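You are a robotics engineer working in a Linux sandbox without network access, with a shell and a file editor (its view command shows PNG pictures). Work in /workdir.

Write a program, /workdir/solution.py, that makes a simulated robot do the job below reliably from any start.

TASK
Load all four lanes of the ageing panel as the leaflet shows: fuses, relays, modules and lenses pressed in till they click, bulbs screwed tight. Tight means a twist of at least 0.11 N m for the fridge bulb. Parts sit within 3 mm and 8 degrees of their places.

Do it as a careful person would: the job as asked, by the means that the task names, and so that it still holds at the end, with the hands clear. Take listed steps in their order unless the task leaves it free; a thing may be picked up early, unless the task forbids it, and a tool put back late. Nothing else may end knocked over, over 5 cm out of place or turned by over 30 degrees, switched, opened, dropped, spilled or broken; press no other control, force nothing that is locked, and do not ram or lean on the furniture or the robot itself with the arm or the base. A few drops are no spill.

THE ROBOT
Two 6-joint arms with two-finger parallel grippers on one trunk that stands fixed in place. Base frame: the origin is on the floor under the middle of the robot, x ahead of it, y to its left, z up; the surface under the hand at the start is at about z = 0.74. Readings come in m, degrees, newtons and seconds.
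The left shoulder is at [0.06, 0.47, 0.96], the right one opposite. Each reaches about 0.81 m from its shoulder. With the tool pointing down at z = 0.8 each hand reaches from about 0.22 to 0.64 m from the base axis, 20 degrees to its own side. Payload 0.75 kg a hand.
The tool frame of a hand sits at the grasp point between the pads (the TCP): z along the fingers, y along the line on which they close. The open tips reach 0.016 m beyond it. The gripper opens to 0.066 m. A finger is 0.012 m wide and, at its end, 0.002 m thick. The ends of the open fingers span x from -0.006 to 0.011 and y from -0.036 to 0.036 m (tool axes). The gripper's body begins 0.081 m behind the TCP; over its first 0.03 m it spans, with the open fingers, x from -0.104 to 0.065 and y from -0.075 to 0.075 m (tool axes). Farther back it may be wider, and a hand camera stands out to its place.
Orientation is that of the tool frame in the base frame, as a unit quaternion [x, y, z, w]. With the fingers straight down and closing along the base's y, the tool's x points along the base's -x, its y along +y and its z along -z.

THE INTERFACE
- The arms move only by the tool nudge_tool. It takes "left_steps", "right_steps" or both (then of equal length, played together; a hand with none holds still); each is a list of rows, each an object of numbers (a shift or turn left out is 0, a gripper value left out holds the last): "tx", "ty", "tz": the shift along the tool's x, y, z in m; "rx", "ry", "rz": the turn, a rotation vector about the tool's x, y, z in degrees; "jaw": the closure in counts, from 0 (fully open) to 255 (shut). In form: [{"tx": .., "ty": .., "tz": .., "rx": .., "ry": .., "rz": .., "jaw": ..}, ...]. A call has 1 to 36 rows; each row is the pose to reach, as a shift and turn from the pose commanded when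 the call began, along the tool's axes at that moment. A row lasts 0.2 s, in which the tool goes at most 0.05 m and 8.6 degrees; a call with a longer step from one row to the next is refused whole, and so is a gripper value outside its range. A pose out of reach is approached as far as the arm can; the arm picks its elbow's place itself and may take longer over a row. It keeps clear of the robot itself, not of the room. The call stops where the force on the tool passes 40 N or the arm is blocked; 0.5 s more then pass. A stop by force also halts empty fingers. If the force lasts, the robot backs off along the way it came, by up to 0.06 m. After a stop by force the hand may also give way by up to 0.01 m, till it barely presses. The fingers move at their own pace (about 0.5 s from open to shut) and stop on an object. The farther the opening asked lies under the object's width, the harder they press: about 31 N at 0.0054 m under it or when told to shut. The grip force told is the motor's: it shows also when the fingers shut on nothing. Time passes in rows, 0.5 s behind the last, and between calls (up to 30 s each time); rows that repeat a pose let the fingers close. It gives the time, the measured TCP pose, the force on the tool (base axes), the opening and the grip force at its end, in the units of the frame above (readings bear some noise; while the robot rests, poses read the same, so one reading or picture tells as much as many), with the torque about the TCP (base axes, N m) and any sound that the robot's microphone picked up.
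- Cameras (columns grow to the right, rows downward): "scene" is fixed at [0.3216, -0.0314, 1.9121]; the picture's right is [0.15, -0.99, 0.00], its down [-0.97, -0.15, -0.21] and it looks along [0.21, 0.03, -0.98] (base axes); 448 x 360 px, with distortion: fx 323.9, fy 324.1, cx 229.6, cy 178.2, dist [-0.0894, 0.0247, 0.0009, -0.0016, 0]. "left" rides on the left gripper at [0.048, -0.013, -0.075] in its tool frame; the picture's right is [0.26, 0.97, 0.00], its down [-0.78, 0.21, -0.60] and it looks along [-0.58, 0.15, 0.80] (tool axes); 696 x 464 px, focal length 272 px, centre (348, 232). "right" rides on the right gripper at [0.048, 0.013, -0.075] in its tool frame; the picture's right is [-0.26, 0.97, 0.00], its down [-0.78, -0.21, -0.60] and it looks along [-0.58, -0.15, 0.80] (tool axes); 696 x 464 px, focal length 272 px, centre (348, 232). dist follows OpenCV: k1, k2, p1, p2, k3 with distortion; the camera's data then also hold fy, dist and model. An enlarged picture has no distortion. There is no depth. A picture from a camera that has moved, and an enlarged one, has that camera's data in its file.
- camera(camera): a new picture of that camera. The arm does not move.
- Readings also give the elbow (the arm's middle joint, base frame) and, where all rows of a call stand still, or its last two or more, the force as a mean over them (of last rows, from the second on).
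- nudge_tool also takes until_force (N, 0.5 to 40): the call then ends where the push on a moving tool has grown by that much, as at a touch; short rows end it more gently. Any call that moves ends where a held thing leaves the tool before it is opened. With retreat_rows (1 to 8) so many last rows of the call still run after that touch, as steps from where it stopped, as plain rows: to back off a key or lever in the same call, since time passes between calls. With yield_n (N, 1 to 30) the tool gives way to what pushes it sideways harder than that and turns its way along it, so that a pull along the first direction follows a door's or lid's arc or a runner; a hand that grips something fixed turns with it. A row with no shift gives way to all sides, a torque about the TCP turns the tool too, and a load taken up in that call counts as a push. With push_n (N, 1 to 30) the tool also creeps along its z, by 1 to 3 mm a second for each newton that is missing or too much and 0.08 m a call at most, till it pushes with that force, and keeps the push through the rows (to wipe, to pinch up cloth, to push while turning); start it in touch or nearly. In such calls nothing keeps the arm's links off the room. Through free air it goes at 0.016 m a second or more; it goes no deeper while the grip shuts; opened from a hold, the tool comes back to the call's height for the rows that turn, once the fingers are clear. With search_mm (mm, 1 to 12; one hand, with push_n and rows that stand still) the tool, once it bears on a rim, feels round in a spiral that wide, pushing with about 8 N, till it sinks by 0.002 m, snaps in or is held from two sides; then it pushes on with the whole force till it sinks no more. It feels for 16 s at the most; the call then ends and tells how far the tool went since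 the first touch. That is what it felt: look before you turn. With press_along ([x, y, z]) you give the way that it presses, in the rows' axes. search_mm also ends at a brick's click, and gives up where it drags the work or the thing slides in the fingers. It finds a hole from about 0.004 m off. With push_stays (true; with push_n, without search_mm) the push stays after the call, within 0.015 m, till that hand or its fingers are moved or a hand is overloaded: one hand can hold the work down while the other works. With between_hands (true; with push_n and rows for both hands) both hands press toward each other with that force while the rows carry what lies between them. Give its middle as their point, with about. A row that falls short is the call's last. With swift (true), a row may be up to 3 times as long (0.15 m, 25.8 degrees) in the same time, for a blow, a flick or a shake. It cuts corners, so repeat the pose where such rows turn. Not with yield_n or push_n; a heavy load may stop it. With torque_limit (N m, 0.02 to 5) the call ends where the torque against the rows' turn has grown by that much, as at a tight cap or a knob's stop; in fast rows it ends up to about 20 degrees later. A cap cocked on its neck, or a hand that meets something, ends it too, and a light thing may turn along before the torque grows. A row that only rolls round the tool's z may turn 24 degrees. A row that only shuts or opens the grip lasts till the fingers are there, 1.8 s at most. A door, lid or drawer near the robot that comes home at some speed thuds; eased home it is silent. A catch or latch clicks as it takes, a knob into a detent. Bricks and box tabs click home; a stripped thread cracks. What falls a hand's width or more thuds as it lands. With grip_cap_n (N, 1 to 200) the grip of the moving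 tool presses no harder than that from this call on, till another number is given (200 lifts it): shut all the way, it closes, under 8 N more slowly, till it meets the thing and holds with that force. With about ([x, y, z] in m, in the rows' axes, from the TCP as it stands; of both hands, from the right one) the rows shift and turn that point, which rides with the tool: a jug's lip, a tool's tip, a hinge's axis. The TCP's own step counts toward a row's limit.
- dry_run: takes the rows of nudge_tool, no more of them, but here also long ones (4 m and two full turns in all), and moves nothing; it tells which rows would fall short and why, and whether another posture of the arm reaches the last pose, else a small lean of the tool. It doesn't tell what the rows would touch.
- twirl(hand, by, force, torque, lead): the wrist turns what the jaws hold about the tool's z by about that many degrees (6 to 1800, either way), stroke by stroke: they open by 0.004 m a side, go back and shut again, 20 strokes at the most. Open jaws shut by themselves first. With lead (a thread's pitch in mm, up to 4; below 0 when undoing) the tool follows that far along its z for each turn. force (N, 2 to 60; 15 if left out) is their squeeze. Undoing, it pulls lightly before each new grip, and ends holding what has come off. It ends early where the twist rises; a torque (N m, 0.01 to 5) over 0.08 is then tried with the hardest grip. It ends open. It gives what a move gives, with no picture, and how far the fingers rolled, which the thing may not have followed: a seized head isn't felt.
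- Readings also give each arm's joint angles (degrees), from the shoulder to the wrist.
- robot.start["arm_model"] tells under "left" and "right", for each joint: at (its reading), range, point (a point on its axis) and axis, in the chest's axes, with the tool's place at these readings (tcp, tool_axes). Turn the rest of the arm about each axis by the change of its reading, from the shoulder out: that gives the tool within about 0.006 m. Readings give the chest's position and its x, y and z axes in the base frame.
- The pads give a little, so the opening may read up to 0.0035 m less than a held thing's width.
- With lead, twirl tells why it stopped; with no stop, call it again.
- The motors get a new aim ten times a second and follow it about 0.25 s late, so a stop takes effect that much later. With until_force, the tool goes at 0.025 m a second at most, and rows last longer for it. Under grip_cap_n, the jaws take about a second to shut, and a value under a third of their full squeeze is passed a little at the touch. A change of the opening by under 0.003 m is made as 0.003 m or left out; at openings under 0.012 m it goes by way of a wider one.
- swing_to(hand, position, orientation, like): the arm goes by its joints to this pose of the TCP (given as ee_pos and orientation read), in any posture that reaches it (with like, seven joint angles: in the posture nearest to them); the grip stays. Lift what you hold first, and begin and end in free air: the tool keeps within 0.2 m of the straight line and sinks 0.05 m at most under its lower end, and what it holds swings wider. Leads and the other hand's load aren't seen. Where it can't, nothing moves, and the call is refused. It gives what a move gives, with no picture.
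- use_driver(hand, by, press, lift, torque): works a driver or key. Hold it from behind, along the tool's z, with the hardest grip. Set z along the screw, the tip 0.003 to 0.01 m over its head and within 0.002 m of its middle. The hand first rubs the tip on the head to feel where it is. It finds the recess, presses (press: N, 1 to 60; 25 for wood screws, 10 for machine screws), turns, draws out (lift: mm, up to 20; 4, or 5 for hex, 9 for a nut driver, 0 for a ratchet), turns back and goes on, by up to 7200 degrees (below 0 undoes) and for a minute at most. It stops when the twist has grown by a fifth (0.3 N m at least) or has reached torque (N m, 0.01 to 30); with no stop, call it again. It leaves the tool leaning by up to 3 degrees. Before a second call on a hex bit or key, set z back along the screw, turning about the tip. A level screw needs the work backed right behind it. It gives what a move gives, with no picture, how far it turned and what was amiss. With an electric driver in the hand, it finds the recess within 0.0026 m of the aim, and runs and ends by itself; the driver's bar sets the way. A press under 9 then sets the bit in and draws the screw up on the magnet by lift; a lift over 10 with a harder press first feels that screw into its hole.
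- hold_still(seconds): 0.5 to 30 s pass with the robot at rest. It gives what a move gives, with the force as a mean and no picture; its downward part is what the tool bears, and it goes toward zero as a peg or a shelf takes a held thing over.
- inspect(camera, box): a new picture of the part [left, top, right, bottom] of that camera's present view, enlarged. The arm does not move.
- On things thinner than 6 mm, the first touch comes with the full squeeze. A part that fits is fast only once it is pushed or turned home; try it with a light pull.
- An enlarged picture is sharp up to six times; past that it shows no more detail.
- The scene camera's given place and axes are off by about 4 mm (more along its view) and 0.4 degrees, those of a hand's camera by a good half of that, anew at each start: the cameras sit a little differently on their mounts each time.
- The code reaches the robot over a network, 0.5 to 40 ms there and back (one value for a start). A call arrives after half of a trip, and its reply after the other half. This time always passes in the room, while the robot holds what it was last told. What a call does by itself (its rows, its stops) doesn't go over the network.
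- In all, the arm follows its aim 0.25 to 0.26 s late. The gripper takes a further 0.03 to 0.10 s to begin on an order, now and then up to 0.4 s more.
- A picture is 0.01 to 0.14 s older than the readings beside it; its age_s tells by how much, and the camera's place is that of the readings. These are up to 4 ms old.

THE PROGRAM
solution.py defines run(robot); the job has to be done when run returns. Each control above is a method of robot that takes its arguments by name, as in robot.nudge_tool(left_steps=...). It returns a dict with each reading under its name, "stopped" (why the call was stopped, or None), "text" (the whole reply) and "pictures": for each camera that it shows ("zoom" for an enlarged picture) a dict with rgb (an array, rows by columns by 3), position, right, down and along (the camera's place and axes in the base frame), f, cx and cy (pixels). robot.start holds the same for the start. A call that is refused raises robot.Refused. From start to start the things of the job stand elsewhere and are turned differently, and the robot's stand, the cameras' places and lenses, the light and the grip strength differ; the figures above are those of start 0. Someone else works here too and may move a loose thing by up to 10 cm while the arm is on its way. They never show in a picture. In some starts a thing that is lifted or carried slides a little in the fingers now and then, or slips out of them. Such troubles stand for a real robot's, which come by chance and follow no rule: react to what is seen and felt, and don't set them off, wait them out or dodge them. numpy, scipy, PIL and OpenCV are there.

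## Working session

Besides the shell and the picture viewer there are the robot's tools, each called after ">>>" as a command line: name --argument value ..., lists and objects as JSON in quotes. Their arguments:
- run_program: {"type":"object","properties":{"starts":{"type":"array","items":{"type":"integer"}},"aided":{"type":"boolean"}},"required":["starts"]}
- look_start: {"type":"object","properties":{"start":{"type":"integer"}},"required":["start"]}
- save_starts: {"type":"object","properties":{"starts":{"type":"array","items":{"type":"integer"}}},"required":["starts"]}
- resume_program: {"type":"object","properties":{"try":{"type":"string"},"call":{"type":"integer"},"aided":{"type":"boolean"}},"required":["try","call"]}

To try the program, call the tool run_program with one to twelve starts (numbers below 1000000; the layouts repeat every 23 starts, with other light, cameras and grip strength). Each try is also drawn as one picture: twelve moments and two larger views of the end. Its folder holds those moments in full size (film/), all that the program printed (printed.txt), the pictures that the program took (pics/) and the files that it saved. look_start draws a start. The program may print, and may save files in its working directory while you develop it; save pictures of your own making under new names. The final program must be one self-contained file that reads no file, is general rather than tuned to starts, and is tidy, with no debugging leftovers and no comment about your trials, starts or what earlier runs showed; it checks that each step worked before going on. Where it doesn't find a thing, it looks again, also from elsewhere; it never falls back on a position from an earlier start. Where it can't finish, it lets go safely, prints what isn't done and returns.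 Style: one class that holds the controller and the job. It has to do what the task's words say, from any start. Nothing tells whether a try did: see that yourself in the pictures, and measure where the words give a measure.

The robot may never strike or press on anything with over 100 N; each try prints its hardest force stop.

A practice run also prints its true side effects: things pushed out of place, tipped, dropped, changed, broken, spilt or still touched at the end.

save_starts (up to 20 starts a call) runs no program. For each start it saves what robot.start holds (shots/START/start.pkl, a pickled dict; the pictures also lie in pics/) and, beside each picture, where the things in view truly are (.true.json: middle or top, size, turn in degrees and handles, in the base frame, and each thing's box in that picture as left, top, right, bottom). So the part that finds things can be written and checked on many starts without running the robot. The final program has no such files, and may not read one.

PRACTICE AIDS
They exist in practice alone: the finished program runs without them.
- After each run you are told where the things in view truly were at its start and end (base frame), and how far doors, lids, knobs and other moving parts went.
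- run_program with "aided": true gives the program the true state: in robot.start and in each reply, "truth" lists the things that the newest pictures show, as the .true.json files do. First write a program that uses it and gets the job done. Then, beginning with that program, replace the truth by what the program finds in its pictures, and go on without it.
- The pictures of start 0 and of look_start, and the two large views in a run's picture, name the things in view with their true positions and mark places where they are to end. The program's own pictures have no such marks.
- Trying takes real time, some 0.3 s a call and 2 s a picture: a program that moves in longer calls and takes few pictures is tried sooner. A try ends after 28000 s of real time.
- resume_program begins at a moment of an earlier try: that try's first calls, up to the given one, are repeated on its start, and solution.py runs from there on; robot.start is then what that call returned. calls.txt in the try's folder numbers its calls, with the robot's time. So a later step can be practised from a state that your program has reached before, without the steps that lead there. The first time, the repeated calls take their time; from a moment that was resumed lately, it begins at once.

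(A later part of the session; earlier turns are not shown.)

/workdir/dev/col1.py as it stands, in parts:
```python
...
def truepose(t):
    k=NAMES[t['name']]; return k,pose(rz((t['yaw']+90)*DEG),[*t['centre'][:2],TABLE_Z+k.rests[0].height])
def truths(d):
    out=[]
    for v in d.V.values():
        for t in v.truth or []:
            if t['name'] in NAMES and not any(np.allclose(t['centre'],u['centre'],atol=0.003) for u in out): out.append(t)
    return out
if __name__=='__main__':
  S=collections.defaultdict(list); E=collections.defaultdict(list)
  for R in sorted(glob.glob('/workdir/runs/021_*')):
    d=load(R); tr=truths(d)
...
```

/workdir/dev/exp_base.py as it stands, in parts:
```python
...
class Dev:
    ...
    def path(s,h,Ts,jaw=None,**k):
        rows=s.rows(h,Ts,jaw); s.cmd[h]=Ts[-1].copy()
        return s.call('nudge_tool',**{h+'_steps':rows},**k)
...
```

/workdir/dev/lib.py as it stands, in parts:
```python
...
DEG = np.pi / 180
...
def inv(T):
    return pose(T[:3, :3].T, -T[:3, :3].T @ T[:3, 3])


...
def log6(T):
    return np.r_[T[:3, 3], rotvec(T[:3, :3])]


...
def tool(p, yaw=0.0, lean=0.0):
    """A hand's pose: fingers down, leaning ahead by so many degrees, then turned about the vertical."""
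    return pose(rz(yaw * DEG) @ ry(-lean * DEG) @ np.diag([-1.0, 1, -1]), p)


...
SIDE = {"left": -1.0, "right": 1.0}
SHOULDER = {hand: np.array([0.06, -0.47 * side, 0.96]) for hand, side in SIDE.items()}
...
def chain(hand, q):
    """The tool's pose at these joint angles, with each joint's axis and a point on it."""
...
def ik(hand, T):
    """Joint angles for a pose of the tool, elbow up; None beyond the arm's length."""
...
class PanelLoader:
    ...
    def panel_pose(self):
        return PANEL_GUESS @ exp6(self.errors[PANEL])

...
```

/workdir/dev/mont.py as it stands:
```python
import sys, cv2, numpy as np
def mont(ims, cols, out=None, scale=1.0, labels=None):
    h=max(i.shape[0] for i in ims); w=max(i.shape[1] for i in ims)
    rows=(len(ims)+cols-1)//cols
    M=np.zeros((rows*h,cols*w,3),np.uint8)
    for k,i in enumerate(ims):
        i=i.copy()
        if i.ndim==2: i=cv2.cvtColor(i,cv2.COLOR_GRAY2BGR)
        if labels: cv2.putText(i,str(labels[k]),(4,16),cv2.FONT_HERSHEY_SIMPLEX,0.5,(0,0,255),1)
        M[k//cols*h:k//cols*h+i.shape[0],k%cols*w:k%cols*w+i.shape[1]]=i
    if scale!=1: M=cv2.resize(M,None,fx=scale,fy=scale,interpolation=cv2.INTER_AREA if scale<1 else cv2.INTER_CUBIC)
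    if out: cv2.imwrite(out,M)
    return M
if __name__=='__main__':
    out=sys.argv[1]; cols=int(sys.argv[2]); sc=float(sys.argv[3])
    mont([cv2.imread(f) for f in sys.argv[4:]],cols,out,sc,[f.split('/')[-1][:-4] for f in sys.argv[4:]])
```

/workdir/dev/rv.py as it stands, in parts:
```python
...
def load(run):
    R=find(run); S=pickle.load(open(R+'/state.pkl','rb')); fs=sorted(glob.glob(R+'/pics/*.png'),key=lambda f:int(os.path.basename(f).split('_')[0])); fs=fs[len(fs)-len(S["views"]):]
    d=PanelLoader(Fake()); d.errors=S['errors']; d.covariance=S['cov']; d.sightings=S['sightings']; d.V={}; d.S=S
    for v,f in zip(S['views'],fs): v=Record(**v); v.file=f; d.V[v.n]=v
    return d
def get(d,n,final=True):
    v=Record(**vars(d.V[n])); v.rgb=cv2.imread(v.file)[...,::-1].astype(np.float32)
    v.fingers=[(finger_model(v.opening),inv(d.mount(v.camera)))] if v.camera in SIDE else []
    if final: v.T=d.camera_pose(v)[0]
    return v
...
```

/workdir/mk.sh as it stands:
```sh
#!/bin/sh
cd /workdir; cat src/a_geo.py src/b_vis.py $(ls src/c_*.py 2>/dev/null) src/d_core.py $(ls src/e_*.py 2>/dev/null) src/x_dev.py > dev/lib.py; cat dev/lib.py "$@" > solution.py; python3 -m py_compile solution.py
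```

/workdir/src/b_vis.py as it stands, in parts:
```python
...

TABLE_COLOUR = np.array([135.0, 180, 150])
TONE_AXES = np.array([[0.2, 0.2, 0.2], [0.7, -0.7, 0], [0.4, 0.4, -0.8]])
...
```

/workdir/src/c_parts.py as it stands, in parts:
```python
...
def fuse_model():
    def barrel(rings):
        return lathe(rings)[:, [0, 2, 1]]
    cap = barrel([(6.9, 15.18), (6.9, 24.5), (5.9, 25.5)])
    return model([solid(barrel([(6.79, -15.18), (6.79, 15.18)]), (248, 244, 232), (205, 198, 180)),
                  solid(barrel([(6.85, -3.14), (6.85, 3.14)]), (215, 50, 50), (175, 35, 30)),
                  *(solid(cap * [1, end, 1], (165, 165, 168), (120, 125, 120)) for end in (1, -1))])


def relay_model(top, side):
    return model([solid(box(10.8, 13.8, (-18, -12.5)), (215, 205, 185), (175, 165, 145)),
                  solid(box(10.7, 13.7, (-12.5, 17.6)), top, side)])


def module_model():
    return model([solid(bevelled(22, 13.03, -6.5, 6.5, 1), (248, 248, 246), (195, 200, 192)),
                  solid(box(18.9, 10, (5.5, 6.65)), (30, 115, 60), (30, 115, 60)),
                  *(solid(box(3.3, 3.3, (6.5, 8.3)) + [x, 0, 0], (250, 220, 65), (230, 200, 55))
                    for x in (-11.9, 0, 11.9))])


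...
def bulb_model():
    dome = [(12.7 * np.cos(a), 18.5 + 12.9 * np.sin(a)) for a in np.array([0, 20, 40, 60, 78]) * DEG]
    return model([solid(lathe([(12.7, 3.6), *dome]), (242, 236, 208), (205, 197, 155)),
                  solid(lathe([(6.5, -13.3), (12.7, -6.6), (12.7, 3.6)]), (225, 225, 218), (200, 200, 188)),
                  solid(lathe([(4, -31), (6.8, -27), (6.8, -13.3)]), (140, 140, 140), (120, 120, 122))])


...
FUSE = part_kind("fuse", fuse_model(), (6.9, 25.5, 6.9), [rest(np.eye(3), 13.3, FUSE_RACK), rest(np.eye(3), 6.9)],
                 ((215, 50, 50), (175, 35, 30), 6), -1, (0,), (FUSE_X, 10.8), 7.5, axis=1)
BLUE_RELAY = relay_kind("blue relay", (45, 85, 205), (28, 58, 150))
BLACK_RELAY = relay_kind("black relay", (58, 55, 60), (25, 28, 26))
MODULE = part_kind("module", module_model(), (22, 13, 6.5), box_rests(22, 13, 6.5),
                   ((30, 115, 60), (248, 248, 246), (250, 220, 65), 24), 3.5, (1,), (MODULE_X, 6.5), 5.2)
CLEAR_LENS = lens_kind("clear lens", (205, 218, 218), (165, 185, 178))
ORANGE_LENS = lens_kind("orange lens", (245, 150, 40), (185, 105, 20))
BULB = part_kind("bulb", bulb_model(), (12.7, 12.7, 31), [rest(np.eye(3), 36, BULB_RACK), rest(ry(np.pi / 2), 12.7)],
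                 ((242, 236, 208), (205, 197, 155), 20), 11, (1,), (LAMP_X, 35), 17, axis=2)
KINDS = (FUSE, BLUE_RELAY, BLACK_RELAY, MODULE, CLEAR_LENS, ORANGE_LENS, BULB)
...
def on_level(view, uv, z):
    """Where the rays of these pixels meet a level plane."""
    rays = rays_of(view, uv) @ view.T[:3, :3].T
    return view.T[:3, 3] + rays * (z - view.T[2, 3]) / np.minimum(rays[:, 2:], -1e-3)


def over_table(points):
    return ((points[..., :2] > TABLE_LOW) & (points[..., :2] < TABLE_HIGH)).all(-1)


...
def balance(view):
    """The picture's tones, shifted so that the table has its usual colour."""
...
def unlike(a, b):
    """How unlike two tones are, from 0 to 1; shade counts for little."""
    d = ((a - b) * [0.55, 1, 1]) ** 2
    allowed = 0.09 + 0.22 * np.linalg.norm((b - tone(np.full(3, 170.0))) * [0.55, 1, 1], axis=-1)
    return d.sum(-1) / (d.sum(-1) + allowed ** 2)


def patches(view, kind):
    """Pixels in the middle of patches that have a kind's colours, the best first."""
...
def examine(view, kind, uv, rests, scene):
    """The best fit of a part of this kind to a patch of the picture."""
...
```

```bash
cd /workdir; export OMP_NUM_THREADS=1; python3 - <<'E'
s=open('src/c_parts.py').read()
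for a,b in [("(248, 244, 232), (205, 198, 180)","(252, 246, 240), (190, 180, 150)"),
("(215, 50, 50), (175, 35, 30))","(215, 90, 82), (165, 65, 42))"),
("(165, 165, 168), (120, 125, 120)","(182, 182, 180), (124, 134, 115)"),
("(215, 205, 185), (175, 165, 145)","(215, 205, 185), (155, 148, 126)"),
("(248, 248, 246), (195, 200, 192)","(238, 237, 234), (195, 197, 191)"),
("(30, 115, 60), (30, 115, 60)","(62, 126, 80), (62, 126, 80)"),
("(250, 220, 65), (230, 200, 55)","(238, 221, 88), (170, 170, 65)"),
("(242, 236, 208), (205, 197, 155)),","(245, 242, 226), (219, 213, 185)),"),
("(225, 225, 218), (200, 200, 188)","(225, 225, 218), (207, 208, 201)"),
("(140, 140, 140), (120, 120, 122)","(140, 140, 140), (127, 128, 131)"),
("((215, 50, 50), (175, 35, 30), 6)","((215, 90, 82), (165, 65, 42), 6)"),
("(45, 85, 205), (28, 58, 150)","(82, 126, 217), (49, 83, 138)"),
("(58, 55, 60), (25, 28, 26)","(69, 70, 70), (44, 51, 47)"),
("((30, 115, 60), (248, 248, 246), (250, 220, 65), 24)","((62, 126, 80), (150, 180, 85), (225, 220, 95), 16)"),
("(205, 218, 218), (165, 185, 178)","(200, 203, 202), (160, 172, 164)"),
("(245, 150, 40), (185, 105, 20)","(243, 165, 63), (176, 109, 39)"),
("((242, 236, 208), (205, 197, 155), 20)","((245, 242, 226), (219, 213, 185), 20)"),
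("0.09 + 0.22","0.055 + 0.2")]:
    assert a in s,a
    s=s.replace(a,b)
open('src/c_parts.py','w').write(s)
s=open('src/b_vis.py').read()
s=s.replace("[135.0, 180, 150]","[143.0, 174, 154]")
open('src/b_vis.py','w').write(s)
E
./mk.sh; cat > dev/det2.py <<'E'
from col1 import *
import time
def detect(v,panel):
    v.tones=balance(v); res=[]
    for kind in KINDS:
        for uv in patches(v,kind)[:10]:
            p=on_level(v,uv[None],0.76)[0]
            if not over_table(p) or (abs(p[0]-panel[0,3])<0.115 and abs(p[1]-panel[1,3])<0.16): continue
            if (uv<30).any() or (uv>v.size-30).any(): continue
            f=examine(v,kind,uv,kind.rests[:1],[])
            if f is not None and f.score>0.6: res.append(f)
    return res
if __name__=='__main__':
  good=collections.defaultdict(list); bad=collections.defaultdict(list)
  for R in sorted(glob.glob('/workdir/runs/021_*'))[int(sys.argv[1])::2]:
    d=load(R); tr=[truepose(t) for t in truths(d)]; hit=set(); t0=time.time(); bulbs=[]
    for n in d.V:
        if d.V[n].tag!='tile': continue
        v=get(d,n)
        for f in detect(v,d.panel_pose()):
            m=[i for i,(k,T) in enumerate(tr) if k is f.kind and np.linalg.norm((T-f.T)[:2,3])<0.02]
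            isb=f.kind is BULB and 0.6<f.T[0,3]<0.7 and 0.09<f.T[1,3]<0.4 and f.share>0.65
            if isb: bulbs.append(f.T[1,3].round(3))
            ya=m and abs((log6(f.T@inv(tr[m[0]][1]))[5]/DEG+90)%180-90)
            if isb or m and (ya<8 or f.kind is BULB): hit|=set(m); good[f.kind.name].append((f.share,f.like))
            else: bad[f.kind.name].append((round(f.share,2),round(f.like,2),R[-3:],n,*f.T[:2,3].round(2).tolist(),'yaw' if m else ''))
    print(R[-8:],'%.0fs'%(time.time()-t0),'missed',[(k.name,T[:2,3].round(2).tolist()) for i,(k,T) in enumerate(tr) if i not in hit],len(tr),len(set(np.round(bulbs,2))))
  for k in good:
    a=np.array(good[k]); print(k,len(a),'share',np.percentile(a[:,0],[0,10,50]).round(2),'like',np.percentile(a[:,1],[0,10,50]).round(2),'sum',np.percentile(a.sum(1),[0,10,50]).round(2))
    print('   bad',[tuple(map(lambda x:x if isinstance(x,(str,int)) else float(x),b)) for b in sorted(bad[k],key=lambda b:-b[0]-b[1])[:3]])
E
python3 dev/det2.py 0 > v/o0 & python3 dev/det2.py 1 > v/o1; wait; cat v/o0 v/o1
```

```text
start101 12s missed [] 16 4
start103 12s missed [] 18 4
start105 14s missed [('module', [0.47, -0.53])] 16 4
_start32 13s missed [('fuse', [0.56, 0.34]), ('module', [0.46, -0.31]), ('module', [0.38, -0.3])] 16 3
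module 31 share [0.87 0.91 0.99] like [0.42 0.45 0.47] sum [1.3  1.35 1.47]
   bad []
black relay 22 share [0.46 0.61 0.7 ] like [0.3  0.49 0.56] sum [0.76 1.06 1.27]
   bad [(0.63, 0.69, '105', 28, 0.32, -0.44, ''), (0.61, 0.67, '105', 27, 0.22, -0.48, ''), (0.6, 0.68, '105', 27, 0.32, -0.44, '')]
blue relay 15 share [0.6  0.63 0.76] like [0.32 0.51 0.61] sum [1.06 1.14 1.38]
   bad []
clear lens 11 share [1. 1. 1.] like [0.68 0.73 0.76] sum [1.68 1.73 1.76]
   bad [(0.67, 0.2, 't32', 37, 0.78, -0.08, ''), (0.59, 0.28, '103', 37, 0.81, 0.08, ''), (0.55, 0.3, '101', 26, 0.78, -0.09, '')]
orange lens 17 share [0.61 0.68 0.88] like [0.64 0.7  0.81] sum [1.31 1.47 1.56]
   bad [(0.57, 0.37, '101', 38, 0.56, 0.3, ''), (0.56, 0.36, '101', 38, 0.56, 0.24, ''), (0.65, 0.26, 't32', 37, 0.56, 0.17, '')]
fuse 33 share [0.62 0.68 0.77] like [0.4  0.43 0.48] sum [1.02 1.09 1.26]
   bad []
bulb 31 share [0.67 0.74 1.  ] like [0.56 0.59 0.75] sum [1.25 1.3  1.73]
   bad [(0.27, 0.52, '105', 37, 0.7, 0.16, ''), (0.29, 0.49, '103', 37, 0.74, -0.07, ''), (0.3, 0.46, '105', 33, 0.71, 0.09, '')]
start102 12s missed [] 16 4
start104 13s missed [] 17 3
start106 16s missed [('blue relay', [0.36, 0.17]), ('blue relay', [0.41, 0.23]), ('module', [0.39, -0.37]), ('orange lens', [0.52, -0.38])] 16 1
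_start37 11s missed [('fuse', [0.57, 0.25]), ('fuse', [0.57, 0.19]), ('fuse', [0.56, 0.13]), ('blue relay', [0.36, 0.17]), ('black relay', [0.41, 0.13]), ('black relay', [0.49, 0.16]), ('blue relay', [0.41, 0.23]), ('module', [0.49, -0.31]), ('module', [0.39, -0.37])] 16 3
module 33 share [0.77 0.85 0.99] like [0.31 0.42 0.5 ] sum [1.09 1.28 1.48]
   bad []
black relay 18 share [0.64 0.66 0.75] like [0.51 0.59 0.65] sum [1.22 1.29 1.39]
   bad [(0.37, 0.67, '102', 27, 0.27, -0.51, ''), (0.31, 0.66, '106', 27, 0.34, -0.3, ''), (0.71, 0.24, '104', 26, 0.66, -0.24, '')]
blue relay 8 share [0.73 0.74 0.8 ] like [0.64 0.64 0.71] sum [1.43 1.43 1.5 ]
   bad [(0.36, 0.31, 't37', 29, 0.41, 0.22, 'yaw'), (0.32, 0.31, 't37', 30, 0.41, 0.22, 'yaw')]
orange lens 14 share [0.75 0.76 0.86] like [0.22 0.65 0.67] sum [0.99 1.49 1.55]
   bad [(0.61, 0.31, '104', 38, 0.56, 0.25, ''), (0.54, 0.26, '102', 30, 0.54, 0.3, ''), (0.5, 0.29, '104', 33, 0.56, 0.2, '')]
clear lens 19 share [0.79 0.96 1.  ] like [0.42 0.51 0.67] sum [1.23 1.47 1.67]
   bad [(0.6, 0.44, '106', 26, 0.82, -0.04, ''), (0.68, 0.36, 't37', 26, 0.82, -0.05, ''), (0.57, 0.4, '102', 26, 0.79, -0.1, '')]
fuse 29 share [0.53 0.64 0.79] like [0.3  0.36 0.5 ] sum [0.86 0.98 1.29]
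   bad []
bulb 25 share [0.82 0.85 1.  ] like [0.65 0.7  0.82] sum [1.47 1.55 1.82]
   bad [(0.28, 0.54, '104', 37, 0.74, 0.21, ''), (0.29, 0.52, '102', 37, 0.71, 0.09, ''), (0.25, 0.52, '104', 38, 0.74, 0.21, '')]
```

```bash
cd /workdir; export OMP_NUM_THREADS=1; cat > /tmp/m.py <<'E'
import sys; sys.path.insert(0,'/workdir/dev')
from rv import *
ims=[];L=[]
for r,ns in (('21:106',(27,28,29,34)),('21:37',(27,29,33,34)),('21:105',(27,28,31,32))):
    d=load(r)
    for n in ns: ims.append(cv2.imread(d.V[n].file)); L.append(f'{r} {n}')
mont(ims,4,'/workdir/v/a.png',0.7,L)
E
python3 /tmp/m.py
```

```text
(no output)
```

View /workdir/v/a.png

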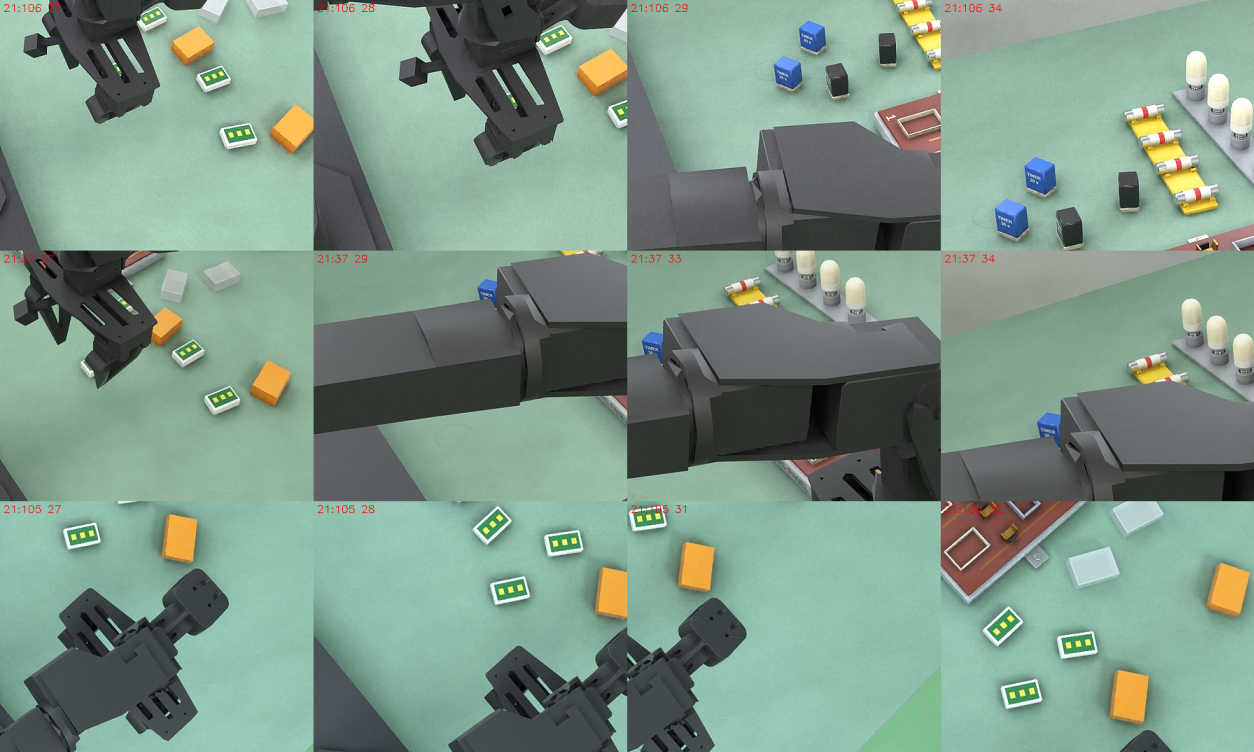

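```bash
cd /workdir; export OMP_NUM_THREADS=1; cat > /tmp/m.py <<'E'
import sys; sys.path.insert(0,'/workdir/dev')
from rv import *
import json
C=[json.load(open(f'/workdir/shots/{s}/pics/000_scene.json')) for s in range(40)]
P=np.array([c['position'] for c in C]); print(P.min(0),P.max(0)); print(P[np.argsort(P[:,1])][[0,1,2,3,4,-5,-4,-3,-2,-1]].round(2).tolist())
pts=np.array([(x,y,0.75) for x in np.arange(0.32,0.75,0.04) for y in np.arange(-0.6,0.4,0.04)])
def blocked(T,h,cam):
    q=ik(h,T); _,ax,o=chain(h,q); body=np.vstack([np.linspace(o[0],o[2],8),np.linspace(o[2],o[3],8),np.linspace(o[3],T[:3,3],6)])
    d=pts-cam; d/=np.linalg.norm(d,axis=1)[:,None]; b=body-cam
    dist=np.sqrt(np.maximum((b**2).sum(1)[None]-(d@b.T)**2,0)); return (dist.min(1)<0.08)
for b in (8,30,50,70,90):
  for r,z in((0.21,1.0),(0.28,0.95)):
    fr=[]
    for cam in P:
        m=False
        for h,s in SIDE.items():
            T=tool(SHOULDER[h]*[1,1,0]+[r*np.cos(b*DEG),-s*r*np.sin(b*DEG),z],-s*b); m=m|blocked(T,h,cam)
        fr.append(m.mean())
    print(b,r,np.percentile(fr,[50,75,90,100]).round(2),(ik(h,T)/DEG).round())
E
python3 /tmp/m.py; python3 dev/mont.py v/a.png 4 0.7 shots/{10,32,37,3,7,14,21,28}/pics/000_scene.png
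```

```text
[ 0.057 -1.073  1.416] [0.454 0.504 2.213]
[[0.42, -1.07, 1.84], [0.2, -0.87, 1.42], [0.06, -0.8, 1.46], [0.25, -0.55, 2.12], [0.29, -0.48, 1.8], [0.15, 0.06, 2.18], [0.28, 0.06, 1.93], [0.39, 0.22, 1.85], [0.27, 0.34, 2.14], [0.45, 0.5, 1.77]]
8 0.21 [0.02 0.04 0.05 0.74] [ -8. -27. 128.   0.  80.  -0.]
8 0.28 [0.05 0.08 0.09 0.79] [ -8. -11. 123.   0.  67.   0.]
30 0.21 [0.   0.   0.01 0.84] [-30. -27. 128.   0.  80.   0.]
30 0.28 [0.01 0.01 0.03 0.93] [-30. -11. 123.   0.  67.  -0.]
50 0.21 [0.   0.   0.   0.72] [-50. -27. 128.   0.  80.  -0.]
50 0.28 [0.   0.   0.   0.76] [-50. -11. 123.   0.  67.   0.]
70 0.21 [0.   0.   0.   0.36] [-70. -27. 128.   0.  80.   0.]
70 0.28 [0.   0.   0.   0.35] [-70. -11. 123.   0.  67.   0.]
90 0.21 [0.   0.   0.   0.04] [-90. -27. 128.   0.  80.  -0.]
90 0.28 [0.   0.   0.   0.05] [-90. -11. 123.   0.  67.   0.]
```

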